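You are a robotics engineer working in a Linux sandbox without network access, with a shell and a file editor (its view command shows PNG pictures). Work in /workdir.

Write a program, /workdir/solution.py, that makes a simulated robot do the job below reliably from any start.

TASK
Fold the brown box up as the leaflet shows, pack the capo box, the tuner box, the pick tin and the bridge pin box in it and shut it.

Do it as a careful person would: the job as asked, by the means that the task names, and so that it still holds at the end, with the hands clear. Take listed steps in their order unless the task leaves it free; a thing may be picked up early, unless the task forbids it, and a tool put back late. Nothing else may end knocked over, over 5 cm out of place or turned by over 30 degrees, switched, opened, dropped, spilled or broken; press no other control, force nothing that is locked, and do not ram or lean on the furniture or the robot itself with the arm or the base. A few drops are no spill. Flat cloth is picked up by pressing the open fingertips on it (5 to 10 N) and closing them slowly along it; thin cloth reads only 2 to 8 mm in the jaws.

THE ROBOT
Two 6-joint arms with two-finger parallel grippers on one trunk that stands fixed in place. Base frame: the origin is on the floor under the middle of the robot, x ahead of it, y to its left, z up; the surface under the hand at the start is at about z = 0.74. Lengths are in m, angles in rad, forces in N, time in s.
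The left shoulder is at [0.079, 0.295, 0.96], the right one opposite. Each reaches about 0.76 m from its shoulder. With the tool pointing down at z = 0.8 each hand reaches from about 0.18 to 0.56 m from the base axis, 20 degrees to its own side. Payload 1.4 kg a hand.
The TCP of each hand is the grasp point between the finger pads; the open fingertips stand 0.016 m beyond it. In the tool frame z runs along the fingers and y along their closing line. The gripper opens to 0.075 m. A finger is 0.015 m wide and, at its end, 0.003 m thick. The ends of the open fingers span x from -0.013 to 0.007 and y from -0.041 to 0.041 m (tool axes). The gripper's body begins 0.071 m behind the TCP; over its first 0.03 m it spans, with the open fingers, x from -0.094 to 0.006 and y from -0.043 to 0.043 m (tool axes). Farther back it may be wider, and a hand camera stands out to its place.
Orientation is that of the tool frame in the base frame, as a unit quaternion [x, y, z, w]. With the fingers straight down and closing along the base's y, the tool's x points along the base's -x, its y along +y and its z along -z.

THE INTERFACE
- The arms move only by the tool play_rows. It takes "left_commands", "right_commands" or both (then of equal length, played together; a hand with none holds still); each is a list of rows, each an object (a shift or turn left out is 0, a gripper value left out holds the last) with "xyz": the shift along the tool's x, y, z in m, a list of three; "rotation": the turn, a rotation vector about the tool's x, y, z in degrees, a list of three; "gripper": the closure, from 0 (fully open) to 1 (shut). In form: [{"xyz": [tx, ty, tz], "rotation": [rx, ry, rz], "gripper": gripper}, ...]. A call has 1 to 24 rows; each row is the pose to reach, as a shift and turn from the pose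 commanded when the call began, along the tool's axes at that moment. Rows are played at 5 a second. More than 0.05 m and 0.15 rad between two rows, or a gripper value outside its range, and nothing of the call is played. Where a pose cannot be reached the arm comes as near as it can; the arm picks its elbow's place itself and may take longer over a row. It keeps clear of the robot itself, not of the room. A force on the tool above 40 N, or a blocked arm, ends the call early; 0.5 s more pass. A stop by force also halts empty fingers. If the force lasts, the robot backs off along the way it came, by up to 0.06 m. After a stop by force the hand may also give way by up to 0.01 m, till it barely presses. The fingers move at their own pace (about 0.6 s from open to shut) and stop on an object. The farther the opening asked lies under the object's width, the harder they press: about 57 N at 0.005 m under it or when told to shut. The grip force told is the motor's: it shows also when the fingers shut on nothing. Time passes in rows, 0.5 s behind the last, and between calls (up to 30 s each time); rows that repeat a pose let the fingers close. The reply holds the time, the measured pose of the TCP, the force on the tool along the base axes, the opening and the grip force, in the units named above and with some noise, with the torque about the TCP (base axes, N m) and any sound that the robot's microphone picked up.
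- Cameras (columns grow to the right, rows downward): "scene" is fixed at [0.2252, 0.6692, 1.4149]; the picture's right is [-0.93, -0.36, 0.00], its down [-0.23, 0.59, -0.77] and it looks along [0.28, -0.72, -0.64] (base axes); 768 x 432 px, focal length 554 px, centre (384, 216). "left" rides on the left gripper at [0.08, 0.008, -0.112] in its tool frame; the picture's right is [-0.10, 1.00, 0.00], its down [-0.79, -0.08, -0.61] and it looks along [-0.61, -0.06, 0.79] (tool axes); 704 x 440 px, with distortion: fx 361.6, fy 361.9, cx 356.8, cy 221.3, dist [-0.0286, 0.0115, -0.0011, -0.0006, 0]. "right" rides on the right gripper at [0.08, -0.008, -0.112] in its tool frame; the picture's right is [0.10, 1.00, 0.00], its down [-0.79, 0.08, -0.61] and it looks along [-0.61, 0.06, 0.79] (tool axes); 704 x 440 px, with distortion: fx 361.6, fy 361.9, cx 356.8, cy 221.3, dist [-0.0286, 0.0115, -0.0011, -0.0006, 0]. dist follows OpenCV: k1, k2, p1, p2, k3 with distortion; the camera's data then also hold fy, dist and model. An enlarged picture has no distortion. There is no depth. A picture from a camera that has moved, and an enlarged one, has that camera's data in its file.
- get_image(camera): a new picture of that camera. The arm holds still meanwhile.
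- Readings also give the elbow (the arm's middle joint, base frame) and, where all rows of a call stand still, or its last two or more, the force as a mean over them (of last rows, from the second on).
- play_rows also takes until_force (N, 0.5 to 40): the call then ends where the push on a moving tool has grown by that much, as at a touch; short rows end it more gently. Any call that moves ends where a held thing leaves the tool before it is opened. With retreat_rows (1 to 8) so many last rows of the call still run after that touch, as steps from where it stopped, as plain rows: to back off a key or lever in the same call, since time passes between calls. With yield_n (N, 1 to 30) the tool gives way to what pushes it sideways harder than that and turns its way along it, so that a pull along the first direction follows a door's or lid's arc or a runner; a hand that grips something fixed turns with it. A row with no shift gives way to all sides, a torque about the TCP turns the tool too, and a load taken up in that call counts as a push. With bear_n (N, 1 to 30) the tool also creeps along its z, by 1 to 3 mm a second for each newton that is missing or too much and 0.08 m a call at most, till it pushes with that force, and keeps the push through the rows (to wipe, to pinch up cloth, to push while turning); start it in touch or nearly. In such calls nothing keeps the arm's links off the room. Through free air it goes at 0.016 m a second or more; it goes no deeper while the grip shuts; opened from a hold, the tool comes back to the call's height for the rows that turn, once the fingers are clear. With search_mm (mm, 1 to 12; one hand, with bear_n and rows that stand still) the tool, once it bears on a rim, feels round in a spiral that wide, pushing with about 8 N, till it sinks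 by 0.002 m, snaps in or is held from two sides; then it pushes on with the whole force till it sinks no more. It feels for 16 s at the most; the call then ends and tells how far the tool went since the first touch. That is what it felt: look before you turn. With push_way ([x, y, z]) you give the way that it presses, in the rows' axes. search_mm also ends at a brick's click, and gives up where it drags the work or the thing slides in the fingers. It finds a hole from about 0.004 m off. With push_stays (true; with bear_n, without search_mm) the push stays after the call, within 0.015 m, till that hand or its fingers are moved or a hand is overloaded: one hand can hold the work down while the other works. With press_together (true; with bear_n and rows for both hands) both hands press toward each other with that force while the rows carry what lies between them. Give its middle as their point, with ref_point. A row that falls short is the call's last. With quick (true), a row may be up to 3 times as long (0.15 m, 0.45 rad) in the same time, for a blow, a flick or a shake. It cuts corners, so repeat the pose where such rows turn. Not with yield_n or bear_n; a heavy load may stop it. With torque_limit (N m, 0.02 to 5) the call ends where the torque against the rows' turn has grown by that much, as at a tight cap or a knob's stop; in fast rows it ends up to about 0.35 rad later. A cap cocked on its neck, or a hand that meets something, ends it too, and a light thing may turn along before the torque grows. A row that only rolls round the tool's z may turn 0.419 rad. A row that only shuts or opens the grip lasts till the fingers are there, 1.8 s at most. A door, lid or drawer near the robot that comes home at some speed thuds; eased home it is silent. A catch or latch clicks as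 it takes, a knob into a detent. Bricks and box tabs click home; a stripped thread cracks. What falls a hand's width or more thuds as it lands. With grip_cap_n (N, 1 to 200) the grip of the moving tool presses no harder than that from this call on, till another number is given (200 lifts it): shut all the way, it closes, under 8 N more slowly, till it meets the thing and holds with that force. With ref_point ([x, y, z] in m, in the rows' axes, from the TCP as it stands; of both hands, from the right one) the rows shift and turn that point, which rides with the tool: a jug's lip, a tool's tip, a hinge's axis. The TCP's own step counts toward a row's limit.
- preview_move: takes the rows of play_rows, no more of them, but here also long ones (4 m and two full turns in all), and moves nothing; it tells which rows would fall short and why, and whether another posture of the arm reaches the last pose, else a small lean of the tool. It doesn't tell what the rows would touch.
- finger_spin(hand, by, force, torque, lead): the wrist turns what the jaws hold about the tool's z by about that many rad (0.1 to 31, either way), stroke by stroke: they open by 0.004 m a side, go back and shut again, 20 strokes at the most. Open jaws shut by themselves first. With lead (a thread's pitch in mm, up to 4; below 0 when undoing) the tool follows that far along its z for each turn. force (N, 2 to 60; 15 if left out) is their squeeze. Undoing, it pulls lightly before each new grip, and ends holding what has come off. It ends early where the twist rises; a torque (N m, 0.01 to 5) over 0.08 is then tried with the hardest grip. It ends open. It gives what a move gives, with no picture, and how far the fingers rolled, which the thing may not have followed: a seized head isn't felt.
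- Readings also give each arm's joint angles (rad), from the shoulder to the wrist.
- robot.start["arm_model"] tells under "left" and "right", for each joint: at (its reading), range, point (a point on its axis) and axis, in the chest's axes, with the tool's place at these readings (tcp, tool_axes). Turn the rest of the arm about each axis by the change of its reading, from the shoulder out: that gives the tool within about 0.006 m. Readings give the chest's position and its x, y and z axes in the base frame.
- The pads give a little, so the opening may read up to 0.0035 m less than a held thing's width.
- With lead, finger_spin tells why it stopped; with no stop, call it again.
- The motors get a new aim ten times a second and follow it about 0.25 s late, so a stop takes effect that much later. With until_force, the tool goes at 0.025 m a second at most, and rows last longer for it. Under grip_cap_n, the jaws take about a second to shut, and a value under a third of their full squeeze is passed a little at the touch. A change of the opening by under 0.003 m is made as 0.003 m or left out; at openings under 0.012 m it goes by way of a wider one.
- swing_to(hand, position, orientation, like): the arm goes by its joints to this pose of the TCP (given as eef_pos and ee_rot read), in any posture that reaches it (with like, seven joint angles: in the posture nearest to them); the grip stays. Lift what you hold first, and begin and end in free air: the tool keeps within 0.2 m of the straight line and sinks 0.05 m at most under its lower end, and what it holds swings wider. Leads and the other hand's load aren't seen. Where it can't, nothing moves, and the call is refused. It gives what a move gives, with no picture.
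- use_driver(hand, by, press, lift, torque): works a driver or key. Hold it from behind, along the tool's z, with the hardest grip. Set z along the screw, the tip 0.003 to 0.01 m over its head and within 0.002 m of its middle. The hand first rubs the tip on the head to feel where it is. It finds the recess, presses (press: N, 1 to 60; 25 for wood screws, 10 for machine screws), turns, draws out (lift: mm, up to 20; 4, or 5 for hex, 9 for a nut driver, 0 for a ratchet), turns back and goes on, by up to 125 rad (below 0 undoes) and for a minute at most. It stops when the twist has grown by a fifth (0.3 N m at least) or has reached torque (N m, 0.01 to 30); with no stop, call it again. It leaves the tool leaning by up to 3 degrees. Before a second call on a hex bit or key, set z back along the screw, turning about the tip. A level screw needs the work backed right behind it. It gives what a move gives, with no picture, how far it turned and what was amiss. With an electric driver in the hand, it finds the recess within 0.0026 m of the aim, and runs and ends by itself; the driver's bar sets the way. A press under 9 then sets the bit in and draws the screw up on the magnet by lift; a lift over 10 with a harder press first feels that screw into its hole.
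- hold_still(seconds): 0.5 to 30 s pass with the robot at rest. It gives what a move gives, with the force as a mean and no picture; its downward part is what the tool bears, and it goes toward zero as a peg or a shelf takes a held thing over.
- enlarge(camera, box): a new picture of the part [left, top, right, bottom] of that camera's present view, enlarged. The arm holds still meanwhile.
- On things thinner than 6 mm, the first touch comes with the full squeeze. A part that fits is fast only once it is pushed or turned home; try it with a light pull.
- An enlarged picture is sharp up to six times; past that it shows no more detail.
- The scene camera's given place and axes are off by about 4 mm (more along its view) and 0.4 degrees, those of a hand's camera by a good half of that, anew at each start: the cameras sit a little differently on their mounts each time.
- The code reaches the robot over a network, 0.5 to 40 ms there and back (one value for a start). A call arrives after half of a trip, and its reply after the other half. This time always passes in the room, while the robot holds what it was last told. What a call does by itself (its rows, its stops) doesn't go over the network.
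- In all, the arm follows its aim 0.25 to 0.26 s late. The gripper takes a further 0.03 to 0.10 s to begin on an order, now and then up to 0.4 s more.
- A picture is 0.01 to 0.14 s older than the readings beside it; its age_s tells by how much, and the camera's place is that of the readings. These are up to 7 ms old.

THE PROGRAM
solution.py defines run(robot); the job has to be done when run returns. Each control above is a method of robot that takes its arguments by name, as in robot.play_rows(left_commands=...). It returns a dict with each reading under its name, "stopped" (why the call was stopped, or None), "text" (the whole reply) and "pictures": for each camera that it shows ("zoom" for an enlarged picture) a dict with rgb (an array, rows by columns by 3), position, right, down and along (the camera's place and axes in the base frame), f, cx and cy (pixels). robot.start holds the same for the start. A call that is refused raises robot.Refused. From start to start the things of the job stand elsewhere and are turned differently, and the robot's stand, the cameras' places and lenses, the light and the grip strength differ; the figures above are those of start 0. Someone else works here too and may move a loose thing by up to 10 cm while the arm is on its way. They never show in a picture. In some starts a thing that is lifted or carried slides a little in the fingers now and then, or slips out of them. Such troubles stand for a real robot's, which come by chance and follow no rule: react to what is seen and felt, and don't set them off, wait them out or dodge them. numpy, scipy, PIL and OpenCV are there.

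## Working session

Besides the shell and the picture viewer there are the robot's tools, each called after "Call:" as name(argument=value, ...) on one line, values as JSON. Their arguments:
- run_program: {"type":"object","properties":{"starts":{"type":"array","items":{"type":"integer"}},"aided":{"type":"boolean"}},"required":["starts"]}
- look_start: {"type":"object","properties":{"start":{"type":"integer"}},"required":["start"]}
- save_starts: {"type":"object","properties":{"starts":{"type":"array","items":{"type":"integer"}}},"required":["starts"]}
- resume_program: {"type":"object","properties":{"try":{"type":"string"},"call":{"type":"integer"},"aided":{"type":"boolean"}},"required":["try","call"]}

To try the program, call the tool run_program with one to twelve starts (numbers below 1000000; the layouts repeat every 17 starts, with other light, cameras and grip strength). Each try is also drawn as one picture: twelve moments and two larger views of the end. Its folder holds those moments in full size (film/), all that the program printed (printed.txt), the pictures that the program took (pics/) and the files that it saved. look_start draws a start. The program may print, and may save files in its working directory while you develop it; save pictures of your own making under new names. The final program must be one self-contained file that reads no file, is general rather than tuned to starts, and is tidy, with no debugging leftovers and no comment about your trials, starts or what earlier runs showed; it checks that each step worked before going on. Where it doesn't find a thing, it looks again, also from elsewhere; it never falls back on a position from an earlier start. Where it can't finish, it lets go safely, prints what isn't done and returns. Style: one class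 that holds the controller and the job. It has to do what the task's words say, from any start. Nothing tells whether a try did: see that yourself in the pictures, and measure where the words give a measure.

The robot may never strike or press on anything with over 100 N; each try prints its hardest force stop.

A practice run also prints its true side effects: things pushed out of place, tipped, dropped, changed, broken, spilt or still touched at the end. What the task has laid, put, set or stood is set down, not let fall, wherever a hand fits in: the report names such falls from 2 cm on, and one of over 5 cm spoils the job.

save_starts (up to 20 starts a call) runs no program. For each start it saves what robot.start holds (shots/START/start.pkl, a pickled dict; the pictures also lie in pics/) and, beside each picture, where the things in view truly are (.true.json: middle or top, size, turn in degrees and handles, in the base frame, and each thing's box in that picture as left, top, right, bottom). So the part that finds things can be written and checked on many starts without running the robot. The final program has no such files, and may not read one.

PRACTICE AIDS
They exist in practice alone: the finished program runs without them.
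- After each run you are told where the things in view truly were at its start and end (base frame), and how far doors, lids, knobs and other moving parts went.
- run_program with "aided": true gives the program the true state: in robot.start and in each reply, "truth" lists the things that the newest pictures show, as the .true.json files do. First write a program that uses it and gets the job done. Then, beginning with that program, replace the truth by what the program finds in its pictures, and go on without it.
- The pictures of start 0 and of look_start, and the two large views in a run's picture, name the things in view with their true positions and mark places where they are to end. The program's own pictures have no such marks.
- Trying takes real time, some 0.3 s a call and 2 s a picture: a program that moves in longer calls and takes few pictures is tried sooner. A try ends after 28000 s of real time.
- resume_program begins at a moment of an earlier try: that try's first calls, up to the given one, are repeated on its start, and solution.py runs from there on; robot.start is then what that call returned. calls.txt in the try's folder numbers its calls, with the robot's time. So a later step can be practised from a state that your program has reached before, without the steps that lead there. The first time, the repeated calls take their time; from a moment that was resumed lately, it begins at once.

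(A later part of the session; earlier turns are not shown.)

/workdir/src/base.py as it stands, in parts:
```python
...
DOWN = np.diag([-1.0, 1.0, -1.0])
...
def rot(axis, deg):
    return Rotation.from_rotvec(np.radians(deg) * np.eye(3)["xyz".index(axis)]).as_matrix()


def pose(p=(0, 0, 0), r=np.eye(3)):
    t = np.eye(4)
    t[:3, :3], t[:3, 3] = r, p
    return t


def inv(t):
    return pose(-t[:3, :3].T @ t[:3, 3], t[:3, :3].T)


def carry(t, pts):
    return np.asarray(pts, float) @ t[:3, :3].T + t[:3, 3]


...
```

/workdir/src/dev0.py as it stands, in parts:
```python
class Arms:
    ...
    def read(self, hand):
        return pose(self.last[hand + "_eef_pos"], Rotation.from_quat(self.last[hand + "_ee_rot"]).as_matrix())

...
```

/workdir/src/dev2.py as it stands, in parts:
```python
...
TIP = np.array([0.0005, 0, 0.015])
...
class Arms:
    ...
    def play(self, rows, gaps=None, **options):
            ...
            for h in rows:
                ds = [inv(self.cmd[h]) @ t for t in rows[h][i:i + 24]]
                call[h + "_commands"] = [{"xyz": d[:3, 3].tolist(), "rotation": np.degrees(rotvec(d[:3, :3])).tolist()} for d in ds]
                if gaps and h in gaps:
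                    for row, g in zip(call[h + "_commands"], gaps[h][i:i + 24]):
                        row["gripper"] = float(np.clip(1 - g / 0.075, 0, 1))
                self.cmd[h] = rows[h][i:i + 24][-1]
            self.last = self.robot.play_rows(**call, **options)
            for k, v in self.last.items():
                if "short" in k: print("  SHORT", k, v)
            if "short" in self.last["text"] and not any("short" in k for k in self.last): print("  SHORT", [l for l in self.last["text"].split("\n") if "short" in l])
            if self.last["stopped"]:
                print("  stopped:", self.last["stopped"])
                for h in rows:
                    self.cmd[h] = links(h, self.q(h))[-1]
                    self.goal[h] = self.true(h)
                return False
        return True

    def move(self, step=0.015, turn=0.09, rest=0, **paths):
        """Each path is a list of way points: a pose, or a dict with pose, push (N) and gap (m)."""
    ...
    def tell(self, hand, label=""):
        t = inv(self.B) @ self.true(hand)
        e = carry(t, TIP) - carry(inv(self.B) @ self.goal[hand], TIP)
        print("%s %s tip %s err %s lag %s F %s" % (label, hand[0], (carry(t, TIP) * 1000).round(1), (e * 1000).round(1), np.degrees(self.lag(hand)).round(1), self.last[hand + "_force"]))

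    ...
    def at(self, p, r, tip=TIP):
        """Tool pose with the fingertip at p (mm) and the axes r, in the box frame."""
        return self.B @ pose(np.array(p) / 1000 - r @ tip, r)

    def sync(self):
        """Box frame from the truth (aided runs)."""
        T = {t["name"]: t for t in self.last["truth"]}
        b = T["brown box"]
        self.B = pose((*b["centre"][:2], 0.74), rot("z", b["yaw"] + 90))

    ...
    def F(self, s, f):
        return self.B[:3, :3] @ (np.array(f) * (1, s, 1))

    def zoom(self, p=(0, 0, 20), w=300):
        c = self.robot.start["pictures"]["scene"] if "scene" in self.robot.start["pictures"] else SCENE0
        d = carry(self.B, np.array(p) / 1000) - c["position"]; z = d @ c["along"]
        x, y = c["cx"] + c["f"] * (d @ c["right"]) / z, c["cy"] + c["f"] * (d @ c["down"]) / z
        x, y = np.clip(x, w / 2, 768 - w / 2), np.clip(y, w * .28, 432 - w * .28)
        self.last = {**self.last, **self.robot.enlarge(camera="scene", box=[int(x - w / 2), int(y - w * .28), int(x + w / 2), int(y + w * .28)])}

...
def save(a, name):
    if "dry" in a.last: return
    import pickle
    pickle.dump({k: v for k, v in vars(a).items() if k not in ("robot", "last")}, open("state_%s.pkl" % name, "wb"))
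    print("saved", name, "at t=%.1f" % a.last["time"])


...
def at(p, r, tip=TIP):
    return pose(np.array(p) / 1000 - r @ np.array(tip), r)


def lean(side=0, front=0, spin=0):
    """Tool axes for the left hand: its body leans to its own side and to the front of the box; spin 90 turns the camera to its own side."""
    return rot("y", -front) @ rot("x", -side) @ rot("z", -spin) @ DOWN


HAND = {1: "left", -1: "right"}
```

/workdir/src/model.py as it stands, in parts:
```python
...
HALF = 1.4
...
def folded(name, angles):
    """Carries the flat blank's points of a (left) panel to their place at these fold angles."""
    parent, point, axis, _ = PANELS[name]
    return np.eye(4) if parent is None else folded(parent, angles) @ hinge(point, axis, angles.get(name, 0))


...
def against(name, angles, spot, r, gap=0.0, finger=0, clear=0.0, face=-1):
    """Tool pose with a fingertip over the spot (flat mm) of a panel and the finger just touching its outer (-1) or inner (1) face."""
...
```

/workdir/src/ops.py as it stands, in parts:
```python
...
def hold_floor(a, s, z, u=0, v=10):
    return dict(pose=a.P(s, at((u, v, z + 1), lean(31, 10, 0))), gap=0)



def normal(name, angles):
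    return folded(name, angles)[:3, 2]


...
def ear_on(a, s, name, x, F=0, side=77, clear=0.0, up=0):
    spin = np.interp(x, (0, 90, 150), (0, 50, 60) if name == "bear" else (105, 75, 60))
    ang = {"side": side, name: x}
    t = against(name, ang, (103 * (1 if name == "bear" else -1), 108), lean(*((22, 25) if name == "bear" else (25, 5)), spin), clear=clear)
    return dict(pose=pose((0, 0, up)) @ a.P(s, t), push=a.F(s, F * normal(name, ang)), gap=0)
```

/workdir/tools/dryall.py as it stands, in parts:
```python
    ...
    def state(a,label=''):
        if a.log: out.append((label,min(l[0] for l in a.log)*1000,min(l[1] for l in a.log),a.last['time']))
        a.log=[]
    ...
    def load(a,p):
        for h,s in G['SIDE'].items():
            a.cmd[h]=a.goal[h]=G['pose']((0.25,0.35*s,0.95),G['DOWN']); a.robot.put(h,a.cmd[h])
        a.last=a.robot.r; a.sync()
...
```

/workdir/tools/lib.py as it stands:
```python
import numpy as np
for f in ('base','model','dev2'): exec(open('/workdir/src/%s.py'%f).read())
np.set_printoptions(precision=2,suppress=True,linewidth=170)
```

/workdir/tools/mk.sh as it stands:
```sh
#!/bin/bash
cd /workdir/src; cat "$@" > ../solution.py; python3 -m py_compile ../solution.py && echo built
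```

```bash
cd /workdir; python3 - <<'E'
import pickle,numpy as np,cv2
ims=[]
for i in range(17):
    s=pickle.load(open(f'shots/{i}/start.pkl','rb'))['pictures']['scene']
    print(i,np.round(s['position'],2),np.round(s['along'],2))
    im=cv2.resize(s['rgb'][...,::-1],(384,216)).copy(); cv2.putText(im,str(i),(5,20),0,.7,(0,0,255),2); ims.append(im)
ims+= [ims[0]*0]*3
cv2.imwrite('tmp/a.png',np.vstack([np.hstack(ims[k:k+4]) for k in range(0,20,4)]))
E
```

```text
0 [0.23 0.67 1.41] [ 0.28 -0.72 -0.64]
1 [0.1  0.61 1.37] [ 0.45 -0.64 -0.62]
2 [0.19 0.89 1.58] [ 0.23 -0.73 -0.65]
3 [0.29 0.63 1.43] [ 0.17 -0.67 -0.73]
4 [0.11 0.7  1.34] [ 0.34 -0.74 -0.58]
5 [0.23 0.46 1.59] [ 0.19 -0.53 -0.82]
6 [ 0.29 -0.66  1.54] [ 0.12  0.64 -0.76]
7 [0.35 0.57 1.58] [ 0.1  -0.6  -0.79]
8 [0.26 0.75 1.39] [ 0.19 -0.73 -0.66]
9 [0.24 0.19 1.88] [ 0.07 -0.16 -0.98]
10 [0.29 0.56 1.49] [ 0.17 -0.67 -0.72]
11 [ 0.08 -0.77  1.33] [ 0.31  0.78 -0.54]
12 [ 0.14 -0.76  1.46] [ 0.29  0.66 -0.7 ]
13 [ 0.21 -0.63  1.37] [ 0.25  0.73 -0.64]
14 [-0.05  0.43  1.66] [ 0.49 -0.4  -0.78]
15 [ 0.52 -0.82  1.36] [-0.09  0.8  -0.59]
16 [ 0.23 -0.7   1.37] [ 0.14  0.76 -0.64]
```

View /workdir/tmp/a.png

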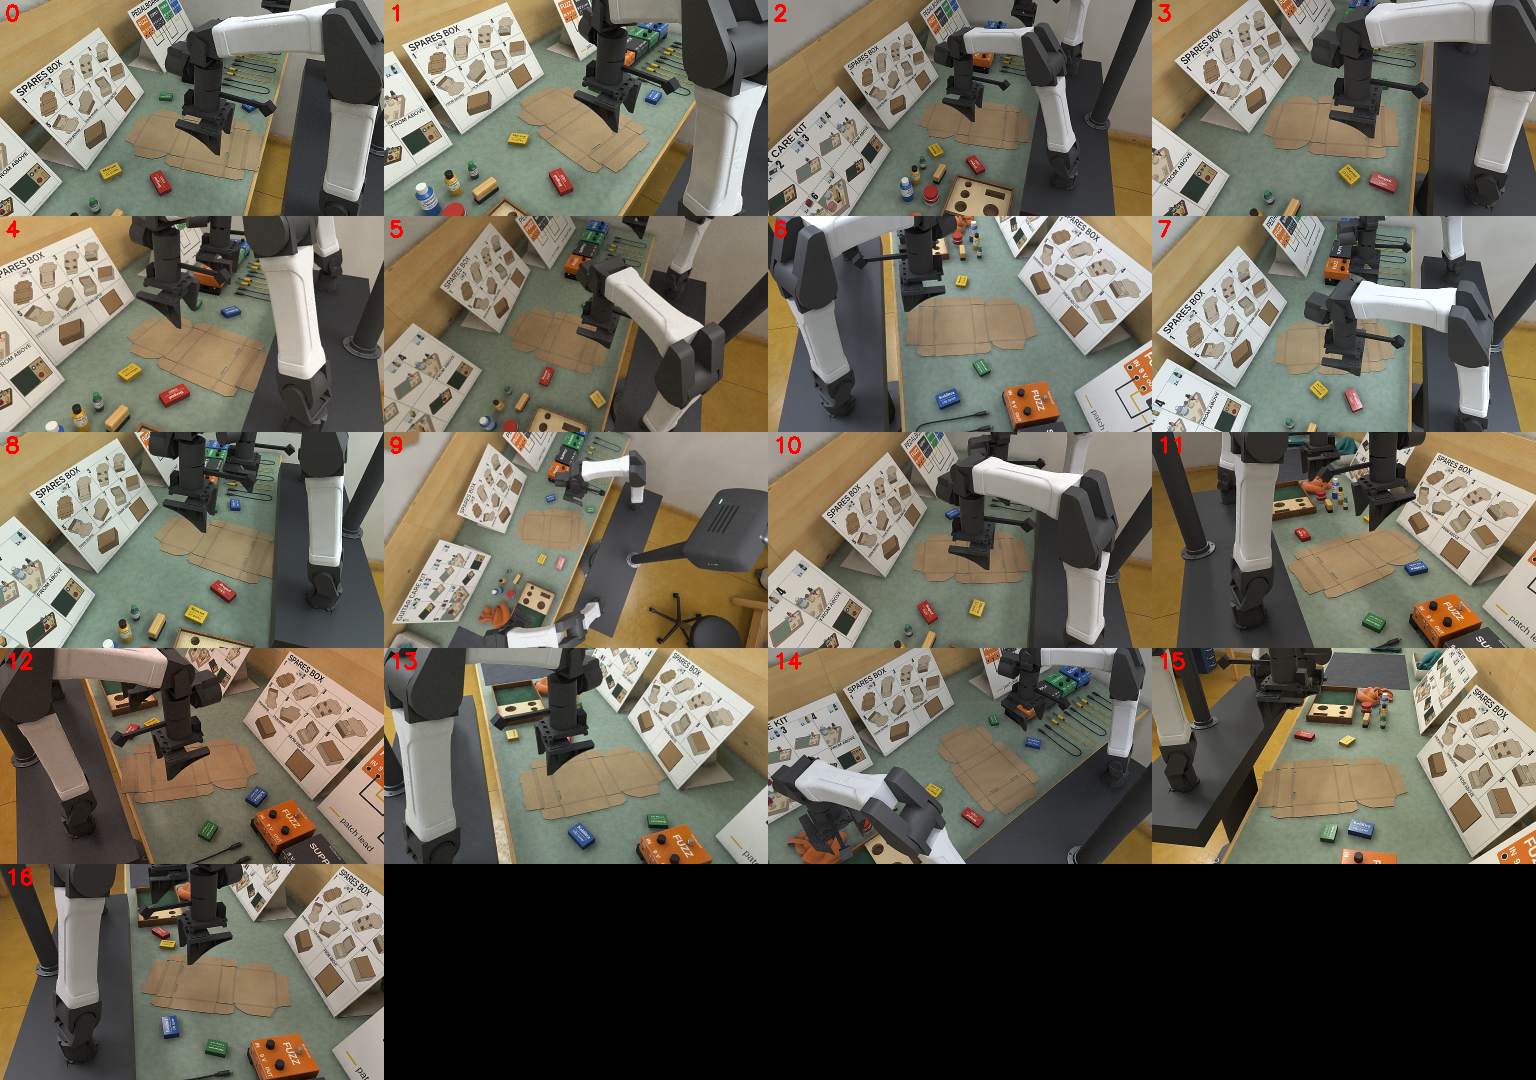

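```bash
cd /workdir; python3 - <<'E'
import pickle,numpy as np,cv2
ims=[]
def pr(c,P):
    d=np.array(P)-c['position']; z=d@c['along']; return (int(c['cx']+c['f']*(d@c['right'])/z),int(c['cy']+c['f']*(d@c['down'])/z))
for i in (8,9,15,7):
    c=pickle.load(open(f'shots/{i}/start.pkl','rb'))['pictures']['scene']; c={k:np.array(v) for k,v in c.items()}
    im=(255*(c['rgb'][...,::-1]/255.)**.6).astype(np.uint8).copy()
    X,Y,Z0,Z1=0.13,0.40,0.83,0.893
    for z in (Z0,Z1):
        P=[(-.05,Y,z),(X,Y,z),(X,-Y,z),(-.05,-Y,z)]
        for a,b in zip(P,P[1:]): cv2.line(im,pr(c,a),pr(c,b),(0,0,255) if z==Z1 else (0,255,0),1)
    ims.append(im)
cv2.imwrite('tmp/a.png',np.vstack([np.hstack(ims[k:k+2]) for k in (0,2)]))
E
```

```text
(no output)
```

View /workdir/tmp/a.png

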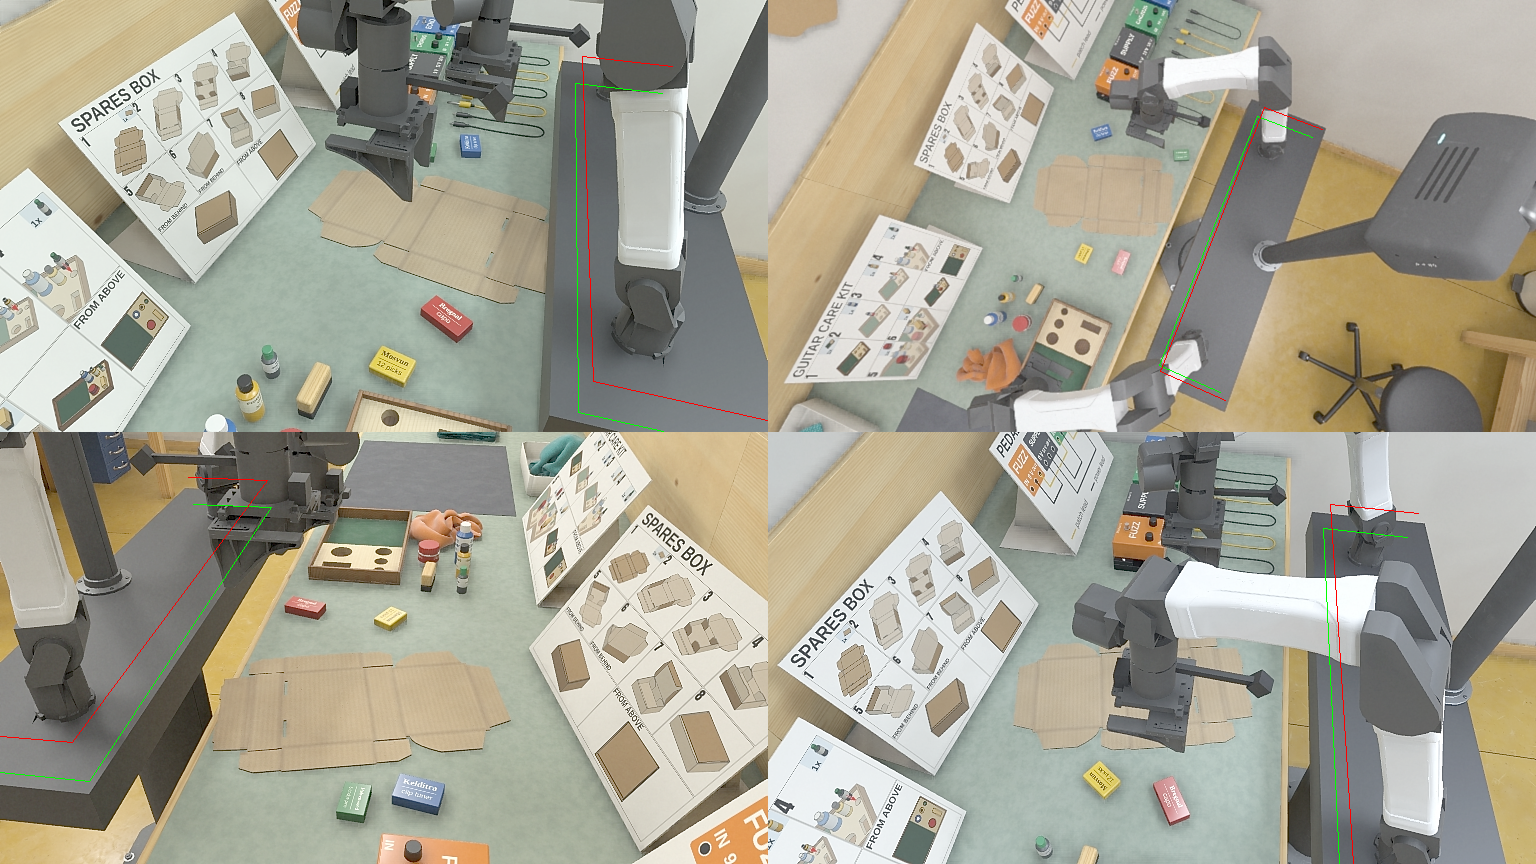

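```bash
cd /workdir; python3 - <<'E'
import pickle,numpy as np
C={i:{k:np.array(v) for k,v in pickle.load(open(f'shots/{i}/start.pkl','rb'))['pictures']['scene'].items()} for i in (7,8,9,15)}
def ray(i,x,y):
    c=C[i]; d=c['along']+(x-c['cx'])/c['f']*c['right']+(y-c['cy'])/c['f']*c['down']; return c['position'],d/np.linalg.norm(d)
def tri(obs):
    A=0;b=0
    for o in obs:
        p,d=ray(*o); M=np.eye(3)-np.outer(d,d); A=A+M; b=b+M@p
    return np.linalg.solve(A,b).round(3)
P=tri([(15,104,359),(8,565,63),(7,543,81),(9,485,100)]);print(P)
print(tri([(9,392,380),(8,549,422)]))
p,d=ray(15,106,398); print(p+d*(P[1]-p[1])/d[1])
E
```

```text
[ 0.163 -0.429  0.854]
[0.141 0.428 0.844]
[ 0.15136887 -0.429       0.78223885]
```

```bash
cd /workdir; cat >> src/ops.py <<'E'


def ears(a, s, side=74, top=145):
    me = HAND[s]
    e = lambda *p, **k: ear_on(a, s, *p, side=side, **k)
    for name in ("bear", "fear"):
        a.move(**{me: [e(name, 0, clear=8, up=0.045), e(name, 0, clear=6)]}, turn=0.14, step=0.03)
        a.move(**{me: [e(name, x, np.interp(x, (0, 60, 140), (2, 1.5, 0.8))) for x in np.linspace(15, top, 9)]}, turn=0.14, rest=1); a.state(name); a.tell(me)
        a.move(**{me: [e(name, x) for x in (120, 95, 70)] + [e(name, 65, up=0.045)]}, turn=0.14, step=0.03); a.state("  back")


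def wall_grip(u, front, side=76, high=22):
    """Left tool pose that holds the side wall by its faces."""
    return folded("side", {"side": side}) @ at((u, 86.5 + high, HALF), rot("x", -90) @ lean(0, front))


def pitched(deg, slide=0):
    """The box turned about its front (deg > 0) or back crease."""
    p = np.array([-0.069 * np.sign(deg), 0, 0.0014])
    return pose(p + (slide, 0, 0), rot("y", -deg)) @ pose(-p)


def crease_ends(a, s, place):
    me = HAND[s]
    g = wall_grip(35, 30)
    back = lambda t, d: t @ pose((0, 0, -d))
    a.move(**{me: [dict(pose=a.P(s, back(g, 0.06)), gap=0.04), a.P(s, g)]}, turn=0.14, step=0.025)
    a.move(**{me: [dict(gap=0)]}, rest=2); a.state("grip"); a.tell(me); print(a.last[me + "_finger_gap"])
    way = [dict(pose=a.P(s, pitched(-x, -0.0007 * x) @ g), push=(0, 0, -min(x / 4, 4))) for x in np.linspace(0, 44, 9)]
    a.move(**{me: way[1:]}, rest=1); a.state("pitched back"); a.tell(me)
    a.move(**{me: way[-2::-1]}); a.state("level")
    a.B = place
    a.move(**{me: a.P(s, g)}, step=0.01, rest=1); a.state("placed")
    a.move(**{me: [dict(gap=0.03), {}, {}]})
    g = wall_grip(-30, -10)
    a.move(**{me: a.P(s, g)}, turn=0.14)
    a.move(**{me: [dict(gap=0)]}, rest=2); a.state("grip"); a.tell(me); print(a.last[me + "_finger_gap"])
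    way = [dict(pose=a.P(s, pitched(x, 0.05 * (x / 55) ** 2) @ g), push=(0, 0, -min(x / 3, 5))) for x in np.linspace(0, 55, 11)]
    a.move(**{me: way[1:]}, rest=1); a.state("pitched front"); a.tell(me); a.zoom(w=400)
    a.move(**{me: way[-2::-1]}); a.state("level")
    a.move(**{me: [dict(gap=0.03), {}, a.P(s, back(g, 0.07))]}, step=0.025); a.state("free")
E
cat > src/exp17.py <<'E'

def run(robot):
    np.set_printoptions(suppress=True, linewidth=150)
    a = Arms(robot)
    load(a, "028_start0/state_b.pkl")
    a.move(left=[dict(push=(0, 0, 0)), hold_floor(a, 1, 70, v=60), hold_floor(a, 1, 80, v=120)], right=[{}, {}, hold_floor(a, -1, 80, v=30)], step=0.03, turn=0.14)
    a.move(right=[hold_floor(a, -1, 12, v=22), hold_floor(a, -1, 3, v=22), dict(push=(0, 0, -12))], step=0.025)
    ears(a, 1)
    a.move(right=[dict(push=(0, 0, 0)), hold_floor(a, -1, 70, v=40), hold_floor(a, -1, 140, v=220)], step=0.03)
    save(a, "a")
    crease_ends(a, 1, pose((0.39, 0.02, 0.74)))
    save(a, "b")
E
tools/mk.sh base.py model.py dev2.py ops.py exp17.py; python3 tools/dryall.py 0 1 8 15
```

```text
built
                  0    1    8   15 |    0    1    8   15
bear             34   34   34   34 |   33   17   33   33  t=14
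  back           37   37   37   37 |   67   21   72   52  t=16
fear             50   50   50   50 |   45   32   19   61  t=21
  back           51   51   51   51 |   71   63   39   69  t=22
grip             87   87   87   87 |   51   55   44   28  t=31
pitched back    284  284  284  266 |   24  -27   54   29  t=35
level           284  284  284  265 |   30  -22   54   33  t=39
placed          252  282  273  275 |   84   69   58   84  t=40
grip            249  282  273  424 |   57   57   57   57  t=44
pitched front   249  282  256  423 |   46   46   46   46  t=49
level           249  282  257  423 |   49   49   49   49  t=54
free            249  282  275  424 |   47   47   47   47  t=55
```

Call:
resume_program(try="028_start0", call=32, aided=true)

```text
start 0: the program ran to its end; ended at 137 s after 22 calls; force stops 0; side effects: none; picture: runs/029_start0/film.png
truly, at the start (base frame, m): brown box middle [0.412, 0.05, 0.741], turned -84.0 degrees; capo box middle [0.492, 0.26, 0.749], turned -39.0 degrees; brown box inside top [0.414, 0.05, 0.743], turned -84.0 degrees; tuner box middle [0.325, -0.184, 0.749], turned -121.0 degrees; pick tin middle [0.646, 0.278, 0.748], turned -124.0 degrees; bridge pin box middle [0.654, -0.116, 0.748], turned 15.0 degrees; brown box left front ear middle [0.306, 0.148, 0.741], turned to -0.0 degrees (shut 90.0, open 0.0); brown box left side middle [0.4, 0.159, 0.741], turned to 0.0 degrees (shut 90.0, open 0.0); brown box left back ear middle [0.491, 0.169, 0.741], turned to 0.0 degrees (shut 90.0, open 0.0); brown box front wall middle [0.321, 0.04, 0.741], turned to -0.0 degrees (shut 90.0, open 0.0); patch lead middle [0.353, -0.4, 0.743]; power lead middle [0.353, -0.488, 0.743]; brown box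 wall top middle [0.295, 0.037, 0.741], turned to -0.0 degrees (shut 90.0, open 0.0); brown box inner wall middle [0.27, 0.034, 0.741], turned to 0.0 degrees (shut 90.0, open 0.0); power lead middle [0.353, -0.312, 0.743]; brown box back wall middle [0.503, 0.06, 0.741], turned to -0.0 degrees (shut 90.0, open 0.0)
truly, at the end (base frame, m): brown box middle [0.375, 0.026, 0.741], turned -92.0 degrees; capo box middle [0.492, 0.26, 0.749], turned -39.0 degrees; brown box inside top [0.376, 0.026, 0.743], turned -92.0 degrees; tuner box middle [0.325, -0.184, 0.749], turned -121.0 degrees; pick tin middle [0.646, 0.278, 0.748], turned -124.0 degrees; bridge pin box middle [0.654, -0.116, 0.748], turned 15.0 degrees; brown box left side middle [0.377, 0.118, 0.763], turned to 74.2 degrees (shut 90.0, open 0.0); brown box left back ear middle [0.448, 0.092, 0.77], turned to 76.1 degrees (shut 90.0, open 0.0); brown box left front ear middle [0.304, 0.094, 0.771], turned to 75.6 degrees (shut 90.0, open 0.0); brown box back wall middle [0.466, 0.023, 0.746], turned to 11.2 degrees (shut 90.0, open 0.0); brown box front wall middle [0.283, 0.028, 0.747], turned to 13.0 degrees (shut 90.0, open 0.0); brown box wall top middle [0.258, 0.029, 0.752], turned to 0.3 degrees (shut 90.0, open 0.0); brown box right back ear middle [0.44, -0.045, 0.77], turned to 85.8 degrees (shut 90.0, open 0.0); brown box right side middle [0.372, -0.068, 0.763], turned to 72.5 degrees (shut 90.0, open 0.0); power plug middle [0.46, -0.291, 0.746], turned -90.0 degrees; brown box left lid wing middle [0.557, 0.119, 0.763], turned to 0.0 degrees (shut 90.0, open 0.0)
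truly, parts that move: brown box left front ear turns from 90 (shut) to 0 (open) degrees: -0 at the start, -11.1 to 147.5 on the way, 75.6 at the end; brown box left side turns from 90 (shut) to 0 (open) degrees: 0 at the start, 0 to 140.2 on the way, 74.2 at the end; brown box left back ear turns from 90 (shut) to 0 (open) degrees: 0 at the start, -11 to 150.5 on the way, 76.1 at the end; brown box front wall turns from 90 (shut) to 0 (open) degrees: -0 at the start, -0 to 25.3 on the way, 13 at the end; brown box wall top turns from 90 (shut) to 0 (open) degrees: -0 at the start, -0 to 0.3 on the way, 0.3 at the end; brown box inner wall turns from 90 (shut) to 0 (open) degrees: 0 at the start, 0 to 0 on the way, 0 at the end; brown box back wall turns from 90 (shut) to 0 (open) degrees: -0 at the start, -0.2 to 36.7 on the way, 11.2 at the end; brown box right side turns from 90 (shut) to 0 (open) degrees: 0 at the start, 0 to 141.2 on the way, 72.5 at the end
bear t=95 box [0.412, 0.049, 0.741] -84.0 tilt 0 lbe=150 ls=86 rbe=86 rfe=73 rs=73
 l tip [50.7 63.4 34. ] err [8. 2. 3.] lag [ 0.4 -0.7  1.2  0.9 -0.1 -0.5] F [3.8, -0.1, 0.2]
  back t=97 box [0.412, 0.049, 0.741] -84.0 tilt 0 lbe=77 ls=74 rbe=86 rfe=73 rs=73
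fear t=102 box [0.412, 0.049, 0.741] -84.0 tilt 0 lbe=77 lfe=148 ls=76 rbe=86 rfe=73 rs=73
 l tip [-43.3  64.2  30.9] err [-2.3  0.5  0.6] lag [-0.4  0.9 -0.9  0.2  0.1  0.2] F [-4.7, 1.5, 1.7]
  back t=104 box [0.412, 0.049, 0.741] -84.0 tilt 0 lbe=77 lfe=76 ls=71 rbe=86 rfe=73 rs=73
saved a at t=107.3
grip t=112 box [0.412, 0.048, 0.742] -85.0 tilt 0 lbe=77 lfe=76 ls=76 rbe=86
 l tip [34.9 90.4 24.3] err [-0.1 -1.5  1.6] lag [ 0.   0.5 -0.5  0.1  0.6  0.5] F [-2.3, 0.6, 1.1]
0.0021
pitched back t=116 box [0.427, 0.049, 0.783] -84.0 tilt 37 bw=37 lbe=76 lfe=76 ls=76 rbe=86 rfe=73 rs=73
 l tip [54.5 89.7 38.4] err [26.  -2.1 -2. ] lag [-0.   2.6  0.   4.1 -0.8 -0.5] F [-1.5, 1.7, 3.5]
level t=120 box [0.404, 0.048, 0.744] -85.0 tilt 2 bw=12 lbe=76 lfe=76 ls=76 rbe=86
placed t=122 box [0.395, 0.023, 0.742] -89.0 tilt 0 bw=12 lbe=76 lfe=76 ls=76 rbe=86 rs=72
grip t=126 box [0.394, 0.021, 0.742] -90.0 tilt 0 bw=11 lbe=76 lfe=76 ls=76 rbe=86 rfe=73 rs=72
 l tip [-28.5  92.9  22.7] err [ 1.5  1.1 -0. ] lag [ 0.2 -0.3  0.2 -0.1 -0.2  0. ] F [0.4, -0.3, -1.0]
0.0021
pitched front t=131 box [0.374, 0.015, 0.771] -96.0 tilt 25 bw=11 fw=25 lbe=76 lfe=76 ls=78 rbe=86 rfe=72 rlw=1
 l tip [-38.7  89.5  34.9] err [-24.6  -2.4 -10.7] lag [ 0.1  2.5  1.2 -1.9  4.4 -2.8] F [-3.3, 0.7, 10.0]
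level t=135 box [0.376, 0.026, 0.754] -92.0 tilt 10 bw=11 fw=14 lbe=76 lfe=76 ls=77 rbe=86 rfe=72 rs=72
free t=137 box [0.375, 0.026, 0.741] -92.0 tilt 0 bw=11 fw=13 lbe=76 lfe=76 ls=74 rbe=86 rs=72
saved b at t=137.1
```

```bash
cd /workdir; ls runs/029_start0/pics | tail -5; cat runs/029_start0/calls.txt | tail -24 | tr '\n' ';'
```

```text
071_zoom.json
071_zoom.png
31 78.6 s play_rows;32 80.9 s play_rows;33 86.3 s play_rows;34 87.0 s play_rows;35 89.6 s play_rows;36 91.3 s play_rows;37 94.8 s play_rows;38 96.6 s play_rows;39 99.3 s play_rows;40 102.1 s play_rows;41 103.6 s play_rows;42 107.3 s play_rows;43 110.9 s play_rows;44 112.2 s play_rows;45 116.2 s play_rows;46 119.9 s play_rows;47 121.5 s play_rows;48 123.0 s play_rows;49 124.7 s play_rows;50 126.0 s play_rows;51 130.8 s play_rows;52 130.8 s enlarge;53 135.4 s play_rows;54 137.1 s play_rows;
```

View /workdir/runs/029_start0/pics/071_zoom.png

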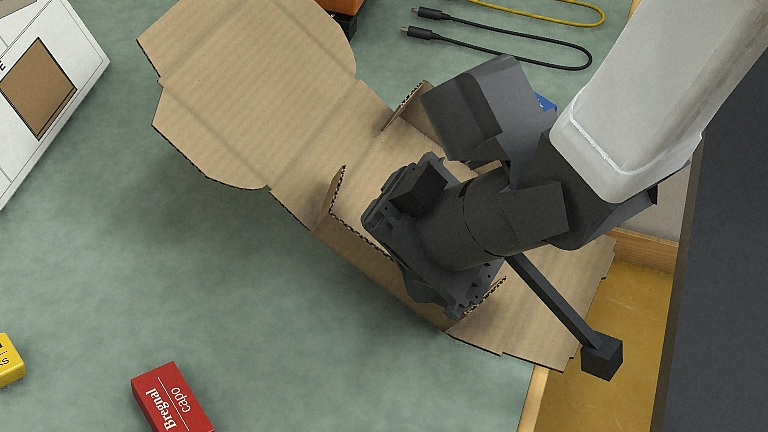

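```bash
cd /workdir; cat >> src/ops.py <<'E'


def chain(a, s, f, psi=0, F=0, clear=0, v=15, gap=None, squeeze=0):
    ang = {"front": f, "top": psi / 2, "inner": psi / 2}
    front = np.interp(psi, (0, 60, 95, 135, 170), (12, 22, 22, 14, 0))
    R = lean(0, front) @ inv(pose(r=DOWN))[:3, :3] @ lean(14, 0, 90)
    spot = (-162.3 + 12 * np.cos(np.radians(max(90 - front - f, 0))), v)
    if gap is None:
        tip = carry(folded("inner", ang), np.array([*spot, 0]) / 1000)
        gap = 0 if psi == 0 else min(0.05, (tip[0] + 0.0705) / np.cos(np.radians(front)) + np.interp(psi, (30, 90), (0.025, 0)))
    t = against("inner", ang, spot, R, gap, 1, clear)
    push = F * normal("inner", ang) * (psi < 90, 1, 1)
    return dict(pose=a.P(s, t), push=a.F(s, push), gap=max(0, gap - squeeze))
E
cat > src/exp18.py <<'E'

def run(robot):
    np.set_printoptions(suppress=True, linewidth=150)
    a = Arms(robot)
    load(a, "029_start0/state_b.pkl"); a.sync()
    c = lambda *p, **k: chain(a, 1, *p, **k)
    off = lambda w, d: {**w, "pose": pose(a.F(1, d)) @ w["pose"]}
    a.move(left=[off(c(13), (-0.012, 0.03, 0.1)), off(c(13), (-0.012, 0, 0.03))], right=[hold_floor(a, -1, 80, u=20, v=40), hold_floor(a, -1, 12, u=20, v=22)], step=0.03, turn=0.14)
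    a.move(left=[off(c(13), (-0.008, 0, 0))], right=[hold_floor(a, -1, 3, u=20, v=22), dict(push=(0, 0, -15))], step=0.025)
    a.move(left=[dict(pose=c(13)["pose"], push=a.F(1, (3, 0, 0)))], step=0.003); a.state("touch"); a.tell("left")
    a.move(left=[dict(pose=c(x)["pose"], push=a.F(1, (3, 0, min(2, (x - 13) / 6)))) for x in (16, 20, 25, 30, 36, 42)]); a.state("42"); a.tell("left")
    a.move(left=[c(x, F=2.5) for x in (50, 58, 66)]); a.state("66"); a.tell("left")
    a.move(left=[c(x, F=2.5) for x in (74, 82, 90)]); a.state("90"); a.tell("left")
    save(a, "a")
    a.move(left=[c(90, x, F=6) for x in (5, 15, 30)]); a.state("psi 30"); a.tell("left")
    a.move(left=[c(90, x, F=6) for x in (45, 60)]); a.state("psi 60"); a.tell("left")
    a.move(left=[c(90, x, F=6) for x in (75, 90)]); a.state("psi 90"); a.tell("left"); a.zoom((-60, 0, 30), 200)
    a.move(left=[c(90, x, F=7) for x in (105, 120, 135)]); a.state("psi 135"); a.tell("left"); a.zoom((-60, 0, 30), 200)
    a.move(left=[c(90, x, F=7) for x in (150, 165)]); a.state("psi 165"); a.tell("left")
    a.move(left=[c(90, 180, squeeze=0.002)], rest=2); a.state("psi 180"); a.tell("left"); print(a.last["text"][-400:]); a.zoom((-60, 0, 30), 200)
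    save(a, "b")
    a.move(left=[dict(gap=0.06), {}, {}]); a.state("open")
E
tools/mk.sh base.py model.py dev2.py ops.py exp18.py; python3 tools/dryall.py 0 6; python3 - <<'E'
exec(open('/workdir/tools/lib.py').read()); exec(open('/workdir/src/ops.py').read())
print(lean(0,20)@DOWN.T@lean(14,0,90), lean(14,20,90))
E
```

```text
built
                  0    6 |    0    6
touch            61   55 |   37   38  t=8
42               47   47 |   69   66  t=10
66               40   40 |   83   83  t=11
90               39   39 |   92   88  t=12
psi 30           40   40 |   92   91  t=13
psi 60           30   30 |   87   89  t=14
psi 90           18   18 |   88   90  t=15
psi 135           8    8 |   90   93  t=16
psi 165           3    3 |   81   74  t=18
psi 180           3    3 |   80   73  t=19
open              3    3 |   80   73  t=20
[[ 0.08  0.94  0.33]
 [ 0.97  0.   -0.24]
 [-0.23  0.34 -0.91]] [[ 0.08  0.94  0.33]
 [ 0.97  0.   -0.24]
 [-0.23  0.34 -0.91]]
```

```bash
cd /workdir; sed -i 's/u=20, v=22/u=20, v=32/g' src/exp18.py; sed -i 's/clear=0, v=15, gap/clear=0, v=22, gap/; s/R = lean(0, front) @ inv(pose(r=DOWN))\[:3, :3\] @ lean(14, 0, 90)/R = lean(14, front, 90)/' src/ops.py; tools/mk.sh base.py model.py dev2.py ops.py exp18.py; python3 tools/dryall.py 0 | tail -2
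```

```text
built
psi 180          19 |   82  t=19
open             19 |   82  t=20
```

Call:
resume_program(try="029_start0", call=54, aided=true)

```text
start 0: the program ran to its end; ended at 155 s after 16 calls; force stops 0; side effects: none; picture: runs/030_start0/film.png
truly, at the start (base frame, m): brown box middle [0.412, 0.05, 0.741], turned -84.0 degrees; capo box middle [0.492, 0.26, 0.749], turned -39.0 degrees; brown box inside top [0.414, 0.05, 0.743], turned -84.0 degrees; tuner box middle [0.325, -0.184, 0.749], turned -121.0 degrees; pick tin middle [0.646, 0.278, 0.748], turned -124.0 degrees; bridge pin box middle [0.654, -0.116, 0.748], turned 15.0 degrees; brown box left front ear middle [0.306, 0.148, 0.741], turned to -0.0 degrees (shut 90.0, open 0.0); brown box left side middle [0.4, 0.159, 0.741], turned to 0.0 degrees (shut 90.0, open 0.0); brown box left back ear middle [0.491, 0.169, 0.741], turned to 0.0 degrees (shut 90.0, open 0.0); brown box front wall middle [0.321, 0.04, 0.741], turned to -0.0 degrees (shut 90.0, open 0.0); patch lead middle [0.353, -0.4, 0.743]; power lead middle [0.353, -0.488, 0.743]; brown box wall top middle [0.295, 0.037, 0.741], turned to -0.0 degrees (shut 90.0, open 0.0); brown box inner wall middle [0.27, 0.034, 0.741], turned to 0.0 degrees (shut 90.0, open 0.0); power lead middle [0.353, -0.312, 0.743]; brown box back wall middle [0.503, 0.06, 0.741], turned to -0.0 degrees (shut 90.0, open 0.0)
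truly, at the end (base frame, m): brown box middle [0.375, 0.026, 0.741], turned -92.0 degrees; capo box middle [0.492, 0.26, 0.749], turned -39.0 degrees; brown box inside top [0.376, 0.026, 0.743], turned -92.0 degrees; pick tin middle [0.646, 0.278, 0.748], turned -124.0 degrees; bridge pin box middle [0.654, -0.116, 0.748], turned 15.0 degrees; brown box right back ear middle [0.44, -0.045, 0.77], turned to 85.8 degrees (shut 90.0, open 0.0); brown box right side middle [0.372, -0.068, 0.763], turned to 72.5 degrees (shut 90.0, open 0.0); brown box left front ear middle [0.304, 0.094, 0.771], turned to 75.6 degrees (shut 90.0, open 0.0); brown box right front ear middle [0.298, -0.039, 0.771], turned to 72.4 degrees (shut 90.0, open 0.0); brown box left side middle [0.377, 0.118, 0.763], turned to 74.2 degrees (shut 90.0, open 0.0); brown box back wall middle [0.466, 0.023, 0.746], turned to 11.2 degrees (shut 90.0, open 0.0); brown box front wall middle [0.283, 0.028, 0.747], turned to 13.0 degrees (shut 90.0, open 0.0); brown box wall top middle [0.258, 0.029, 0.752], turned to 0.3 degrees (shut 90.0, open 0.0); brown box inner wall middle [0.233, 0.03, 0.758], turned to 0.0 degrees (shut 90.0, open 0.0); brown box left back ear middle [0.448, 0.092, 0.77], turned to 76.1 degrees (shut 90.0, open 0.0); brown box right lid wing middle [0.55, -0.079, 0.763], turned to 1.3 degrees (shut 90.0, open 0.0)
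truly, parts that move: brown box left front ear turns from 90 (shut) to 0 (open) degrees: -0 at the start, -1 to 147.5 on the way, 75.6 at the end; brown box left side turns from 90 (shut) to 0 (open) degrees: 0 at the start, 0 to 86 on the way, 74.2 at the end; brown box left back ear turns from 90 (shut) to 0 (open) degrees: 0 at the start, -1.1 to 150.5 on the way, 76.1 at the end; brown box front wall turns from 90 (shut) to 0 (open) degrees: -0 at the start, -0 to 25.3 on the way, 13 at the end; brown box wall top turns from 90 (shut) to 0 (open) degrees: -0 at the start, -0 to 0.3 on the way, 0.3 at the end; brown box inner wall turns from 90 (shut) to 0 (open) degrees: 0 at the start, 0 to 0 on the way, 0 at the end; brown box back wall turns from 90 (shut) to 0 (open) degrees: -0 at the start, -0.2 to 36.7 on the way, 11.2 at the end; brown box right front ear turns from 90 (shut) to 0 (open) degrees: 73.1 at the start, 72.4 to 73.1 on the way, 72.4 at the end
F [0.8, 0.1, 1.5]
42 t=144 box [0.375, 0.026, 0.741] -92.0 tilt 0 bw=11 fw=13 lbe=76 lfe=76 ls=74 rbe=86 rfe=72 rs=72
 l tip [-119.8   58.2  145.1] err [22.6 36.2 99.4] lag [  7.8  15.    7.7 -26.9   4.2  -1.3] F [-0.6, 0.3, -1.2]
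66 t=145 box [0.375, 0.026, 0.741] -92.0 tilt 0 bw=11 fw=13 lbe=76 lfe=76 ls=74 rbe=86 rfe=72 rlw=1 rs=72
 l tip [-93.7  67.  164.2] err [16.9 45.  91.9] lag [  8.2  13.6   8.1 -24.7   3.8  -0.6] F [-2.1, 1.2, -1.3]
90 t=146 box [0.375, 0.026, 0.741] -92.0 tilt 0 bw=11 fw=13 lbe=76 lfe=76 ls=74 rbe=86 rfe=72 rlw=1 rs=72
 l tip [-56.3  75.  169.5] err [17.  53.  87.1] lag [  8.7  11.7   8.  -23.5   3.3  -0.1] F [-2.3, 1.4, -1.7]
saved a at t=146.1
psi 30 t=148 box [0.375, 0.026, 0.741] -92.0 tilt 0 bw=11 fw=13 lbe=76 lfe=76 ls=74 rbe=86 rfe=72 rlw=1 rs=72
 l tip [-60.   80.1 157.2] err [16.9 58.1 83.6] lag [  9.3  13.4   8.7 -27.6   5.6   0.7] F [1.2, -0.5, 0.1]
psi 60 t=149 box [0.375, 0.026, 0.741] -92.0 tilt 0 bw=11 fw=13 lbe=76 lfe=76 ls=74 rbe=86 rfe=72 rs=72
 l tip [-67.9  87.1 134.7] err [-4.7 65.1 73.9] lag [  8.9  16.3   6.9 -27.9   5.    0.2] F [2.5, 0.0, 0.5]
psi 90 t=150 box [0.375, 0.026, 0.741] -92.0 tilt 0 bw=11 fw=13 lbe=76 lfe=76 ls=74 rbe=86 rfe=72 rs=72
 l tip [-73.5  89.1 119.8] err [-19.9  67.1  73.1] lag [  8.1  18.4   4.8 -27.3   3.2  -0. ] F [-0.9, -1.0, 1.4]
psi 135 t=151 box [0.375, 0.026, 0.741] -92.0 tilt 0 bw=11 fw=13 lbe=76 lfe=76 ls=74 rbe=86 rfe=72 rs=72
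 l tip [-77.2  91.1  98.7] err [-21.5  69.1  72.3] lag [  8.   17.9   1.6 -23.3   2.6   0.1] F [-3.4, 0.2, -0.8]
psi 165 t=152 box [0.375, 0.026, 0.741] -92.0 tilt 0 bw=11 fw=13 lbe=76 lfe=76 ls=74 rbe=86 rfe=72 rs=72
 l tip [-69.8  82.6  98.5] err [-8.1 60.6 79.3] lag [  8.2  15.3   1.2 -20.4   2.1   0.6] F [-2.4, -0.1, 0.0]
psi 180 t=154 box [0.375, 0.026, 0.741] -92.0 tilt 0 bw=11 fw=13 lbe=76 lfe=76 ls=74 rbe=86 rfe=72 rs=72
 l tip [-75.   81.7  98.5] err [-9.3 59.7 81.5] lag [  8.5  15.2   1.4 -21.3   2.9   1.7] F [-2.8, 1.2, -0.5]
0.957, 0.282, 0.07]
right_force: [1.2, 0.2, 1.9]
right_torque: [0.0, 0.05, 0.05]
right_finger_gap: 0.0
right_gripper_force: 41.6
right_joint angles: [0.461, 0.527, 0.0, 1.862, 0.34, 1.138, 0.567]
right_elbow: [0.1971, -0.2319, 1.1881]
left joints allow a turn about the tool's z of: [1.222, -2.967]
chest position: [-0.0, -0.0001, 0.96]
chest axes: [[1.0, 0.0, 0.0], [0.0, 1.0, 0.0], [0.0, 0.0, 1.0]]
saved b at t=153.5
open t=155 box [0.375, 0.026, 0.741] -92.0 tilt 0 bw=11 fw=13 lbe=76 lfe=76 ls=74 rbe=86 rfe=72 rs=72
```

```bash
cd /workdir; head -8 runs/030_start0/printed.txt | cut -c1-600; python3 - <<'E'
exec(open('/workdir/tools/lib.py').read())
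import pickle
s=pickle.load(open('runs/029_start0/state_b.pkl','rb'))
print(s['cmd']['left'], s['goal']['left'])
E
```

```text
  SHORT ["left hand out of reach, approached as far as the arm can: row 12 (row 12: the arm would meet the robot's body; short by 0.004 m and 0.035 rad)"]
  SHORT ["left hand out of reach, approached as far as the arm can: row 1 (row 1: the arm would meet the robot's body; short by 0.011 m and 0.017 rad)"]
  SHORT ["left hand out of reach, approached as far as the arm can: row 1 (row 1: the arm would meet the robot's body; short by 0.007 m and 0.035 rad)"]
touch t=142 box [0.375, 0.026, 0.741] -92.0 tilt 0 bw=11 fw=13 lbe=76 lfe=76 ls=74 rbe=86 rfe=72 rs=72
 l tip [-165.9   60.1   51.6] err [ 5.9 38.1 99.4] lag [  6.1  28.2  -1.4 -30.    5.   -3.1] F [0.8, 0.1, 1.5]
42 t=144 box [0.375, 0.026, 0.741] -92.0 tilt 0 bw=11 fw=13 lbe=76 lfe=76 ls=74 rbe=86 rfe=72 rs=72
 l tip [-119.8   58.2  145.1] err [22.6 36.2 99.4] lag [  7.8  15.    7.7 -26.9   4.2  -1.3] F [-0.6, 0.3, -1.2]
66 t=145 box [0.375, 0.026, 0.741] -92.0 tilt 0 bw=11 fw=13 lbe=76 lfe=76 ls=74 rbe=86 rfe=72 rlw=1 rs=72
[[-0.99 -0.02 -0.13  0.38]
 [ 0.02  0.96 -0.28  0.13]
 [ 0.12 -0.28 -0.95  0.86]
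 [ 0.    0.    0.    1.  ]] [[-0.98 -0.   -0.17  0.38]
 [ 0.04  0.97 -0.24  0.13]
 [ 0.17 -0.24 -0.96  0.84]
 [ 0.    0.    0.    1.  ]]
```

```bash
cd /workdir; python3 - <<'E'
s=open('src/ops.py').read()
s=s.replace("    spot = (-162.3 + 12 * np.cos(np.radians(max(90 - front - f, 0))), v)\n","    spot = (-150.3, v)\n")
s=s.replace("""    t = against("inner", ang, spot, R, gap, 1, clear)
""","""    if f + front + psi < 90:
        t = at(1000 * carry(folded("inner", ang), (-0.1623, v / 1000, 0)), R, (0, 0.004, 0.003))
    else:
        t = against("inner", ang, spot, R, gap, 1, clear)
""")
open('src/ops.py','w').write(s)
s=open('src/dev2.py').read()
s=s.replace('''            for k, v in self.last.items():
                if "short" in k: print("  SHORT", k, v)
            if "short" in self.last["text"] and not any("short" in k for k in self.last): print("  SHORT", [l for l in self.last["text"].split("\\n") if "short" in l])
''','''            if "short by" in self.last["text"]: raise SystemExit(print("  SHORT", [l for l in self.last["text"].split("\\n") if "short" in l]))
''')
open('src/dev2.py','w').write(s)
E
tools/mk.sh base.py model.py dev2.py ops.py exp18.py; python3 - <<'E'
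exec(open('/workdir/tools/lib.py').read()); exec(open('/workdir/src/ops.py').read())
class A: P=lambda a,s,t:t; F=lambda a,s,f:f
for f,p in [(13,0),(40,0),(74,0),(82,0),(90,0),(90,30),(90,60),(90,90),(90,120),(90,150),(90,165),(90,180)]:
    w=chain(A(),1,f,p); print(f,p,carry(w['pose'],[TIP+(0,w['gap']/2,0),TIP-(0,w['gap']/2,0)]).ravel()*1000,round(w['gap']*1000))
E
```

```text
built
13 0 [-161.69   19.58    8.66 -161.69   19.58    8.66] 0
40 0 [-142.86   19.58   47.9  -142.86   19.58   47.9 ] 0
74 0 [-97.6   19.58  78.26 -97.6   19.58  78.26] 0
82 0 [-85.32  22.    81.05 -85.32  22.    81.05] 0
90 0 [-73.22  22.    82.39 -73.22  22.    82.39] 0
90 30 [-56.54  22.    79.84 -97.09  22.    67.44] 42
90 60 [-42.63  22.    69.15 -83.78  22.    52.52] 44
90 90 [-35.82  22.    53.84 -71.43  22.    39.46] 38
90 120 [-37.19  22.    37.44 -70.64  22.    27.21] 35
90 150 [-46.37  22.    23.97 -70.26  22.    20.62] 24
90 165 [-53.17  22.    19.55 -70.27  22.    18.95] 17
90 180 [-60.9  22.   17.  -70.5  22.   17. ] 10
```

Call:
resume_program(try="029_start0", call=54, aided=true)

```text
start 0: the program ran to its end; ended at 141 s after 1 calls; force stops 0; side effects: none; picture: runs/031_start0/film.png
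truly, at the start (base frame, m): brown box middle [0.412, 0.05, 0.741], turned -84.0 degrees; capo box middle [0.492, 0.26, 0.749], turned -39.0 degrees; brown box inside top [0.414, 0.05, 0.743], turned -84.0 degrees; tuner box middle [0.325, -0.184, 0.749], turned -121.0 degrees; pick tin middle [0.646, 0.278, 0.748], turned -124.0 degrees; bridge pin box middle [0.654, -0.116, 0.748], turned 15.0 degrees; brown box left front ear middle [0.306, 0.148, 0.741], turned to -0.0 degrees (shut 90.0, open 0.0); brown box left side middle [0.4, 0.159, 0.741], turned to 0.0 degrees (shut 90.0, open 0.0); brown box left back ear middle [0.491, 0.169, 0.741], turned to 0.0 degrees (shut 90.0, open 0.0); brown box front wall middle [0.321, 0.04, 0.741], turned to -0.0 degrees (shut 90.0, open 0.0); patch lead middle [0.353, -0.4, 0.743]; power lead middle [0.353, -0.488, 0.743]; brown box wall top middle [0.295, 0.037, 0.741], turned to -0.0 degrees (shut 90.0, open 0.0); brown box inner wall middle [0.27, 0.034, 0.741], turned to 0.0 degrees (shut 90.0, open 0.0); power lead middle [0.353, -0.312, 0.743]; brown box back wall middle [0.503, 0.06, 0.741], turned to -0.0 degrees (shut 90.0, open 0.0)
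truly, at the end (base frame, m): brown box middle [0.375, 0.026, 0.741], turned -92.0 degrees; capo box middle [0.492, 0.26, 0.749], turned -39.0 degrees; brown box inside top [0.376, 0.026, 0.743], turned -92.0 degrees; tuner box middle [0.325, -0.184, 0.749], turned -121.0 degrees; pick tin middle [0.646, 0.278, 0.748], turned -124.0 degrees; bridge pin box middle [0.654, -0.116, 0.748], turned 15.0 degrees; brown box right side middle [0.372, -0.068, 0.763], turned to 72.5 degrees (shut 90.0, open 0.0); brown box right back ear middle [0.44, -0.045, 0.77], turned to 85.8 degrees (shut 90.0, open 0.0); brown box inner wall middle [0.233, 0.03, 0.758], turned to 0.0 degrees (shut 90.0, open 0.0); brown box right front ear middle [0.298, -0.039, 0.771], turned to 72.4 degrees (shut 90.0, open 0.0); brown box back wall middle [0.466, 0.023, 0.746], turned to 11.2 degrees (shut 90.0, open 0.0); brown box wall top middle [0.258, 0.029, 0.752], turned to 0.3 degrees (shut 90.0, open 0.0); brown box front wall middle [0.283, 0.028, 0.747], turned to 13.0 degrees (shut 90.0, open 0.0); brown box left front ear middle [0.304, 0.094, 0.771], turned to 75.6 degrees (shut 90.0, open 0.0); brown box left back ear middle [0.448, 0.092, 0.77], turned to 76.1 degrees (shut 90.0, open 0.0); brown box left side middle [0.377, 0.118, 0.763], turned to 74.2 degrees (shut 90.0, open 0.0)
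truly, parts that move: brown box left front ear turns from 90 (shut) to 0 (open) degrees: -0 at the start, -0 to 75.6 on the way, 75.6 at the end; brown box left side turns from 90 (shut) to 0 (open) degrees: 0 at the start, 0 to 74.2 on the way, 74.2 at the end; brown box left back ear turns from 90 (shut) to 0 (open) degrees: 0 at the start, 0 to 76.1 on the way, 76.1 at the end; brown box front wall turns from 90 (shut) to 0 (open) degrees: -0 at the start, -0 to 13 on the way, 13 at the end; brown box wall top turns from 90 (shut) to 0 (open) degrees: -0 at the start, -0 to 0.3 on the way, 0.3 at the end; brown box inner wall turns from 90 (shut) to 0 (open) degrees: 0 at the start, 0 to 0 on the way, 0 at the end; brown box back wall turns from 90 (shut) to 0 (open) degrees: -0 at the start, -0 to 11.2 on the way, 11.2 at the end; brown box right back ear turns from 90 (shut) to 0 (open) degrees: 85.8 at the start, 85.8 to 85.8 on the way, 85.8 at the end
  SHORT ["left hand out of reach, approached as far as the arm can: row 15 (row 15: the arm would meet the robot's body; short by 0.015 m and 0.0 rad)"]
```

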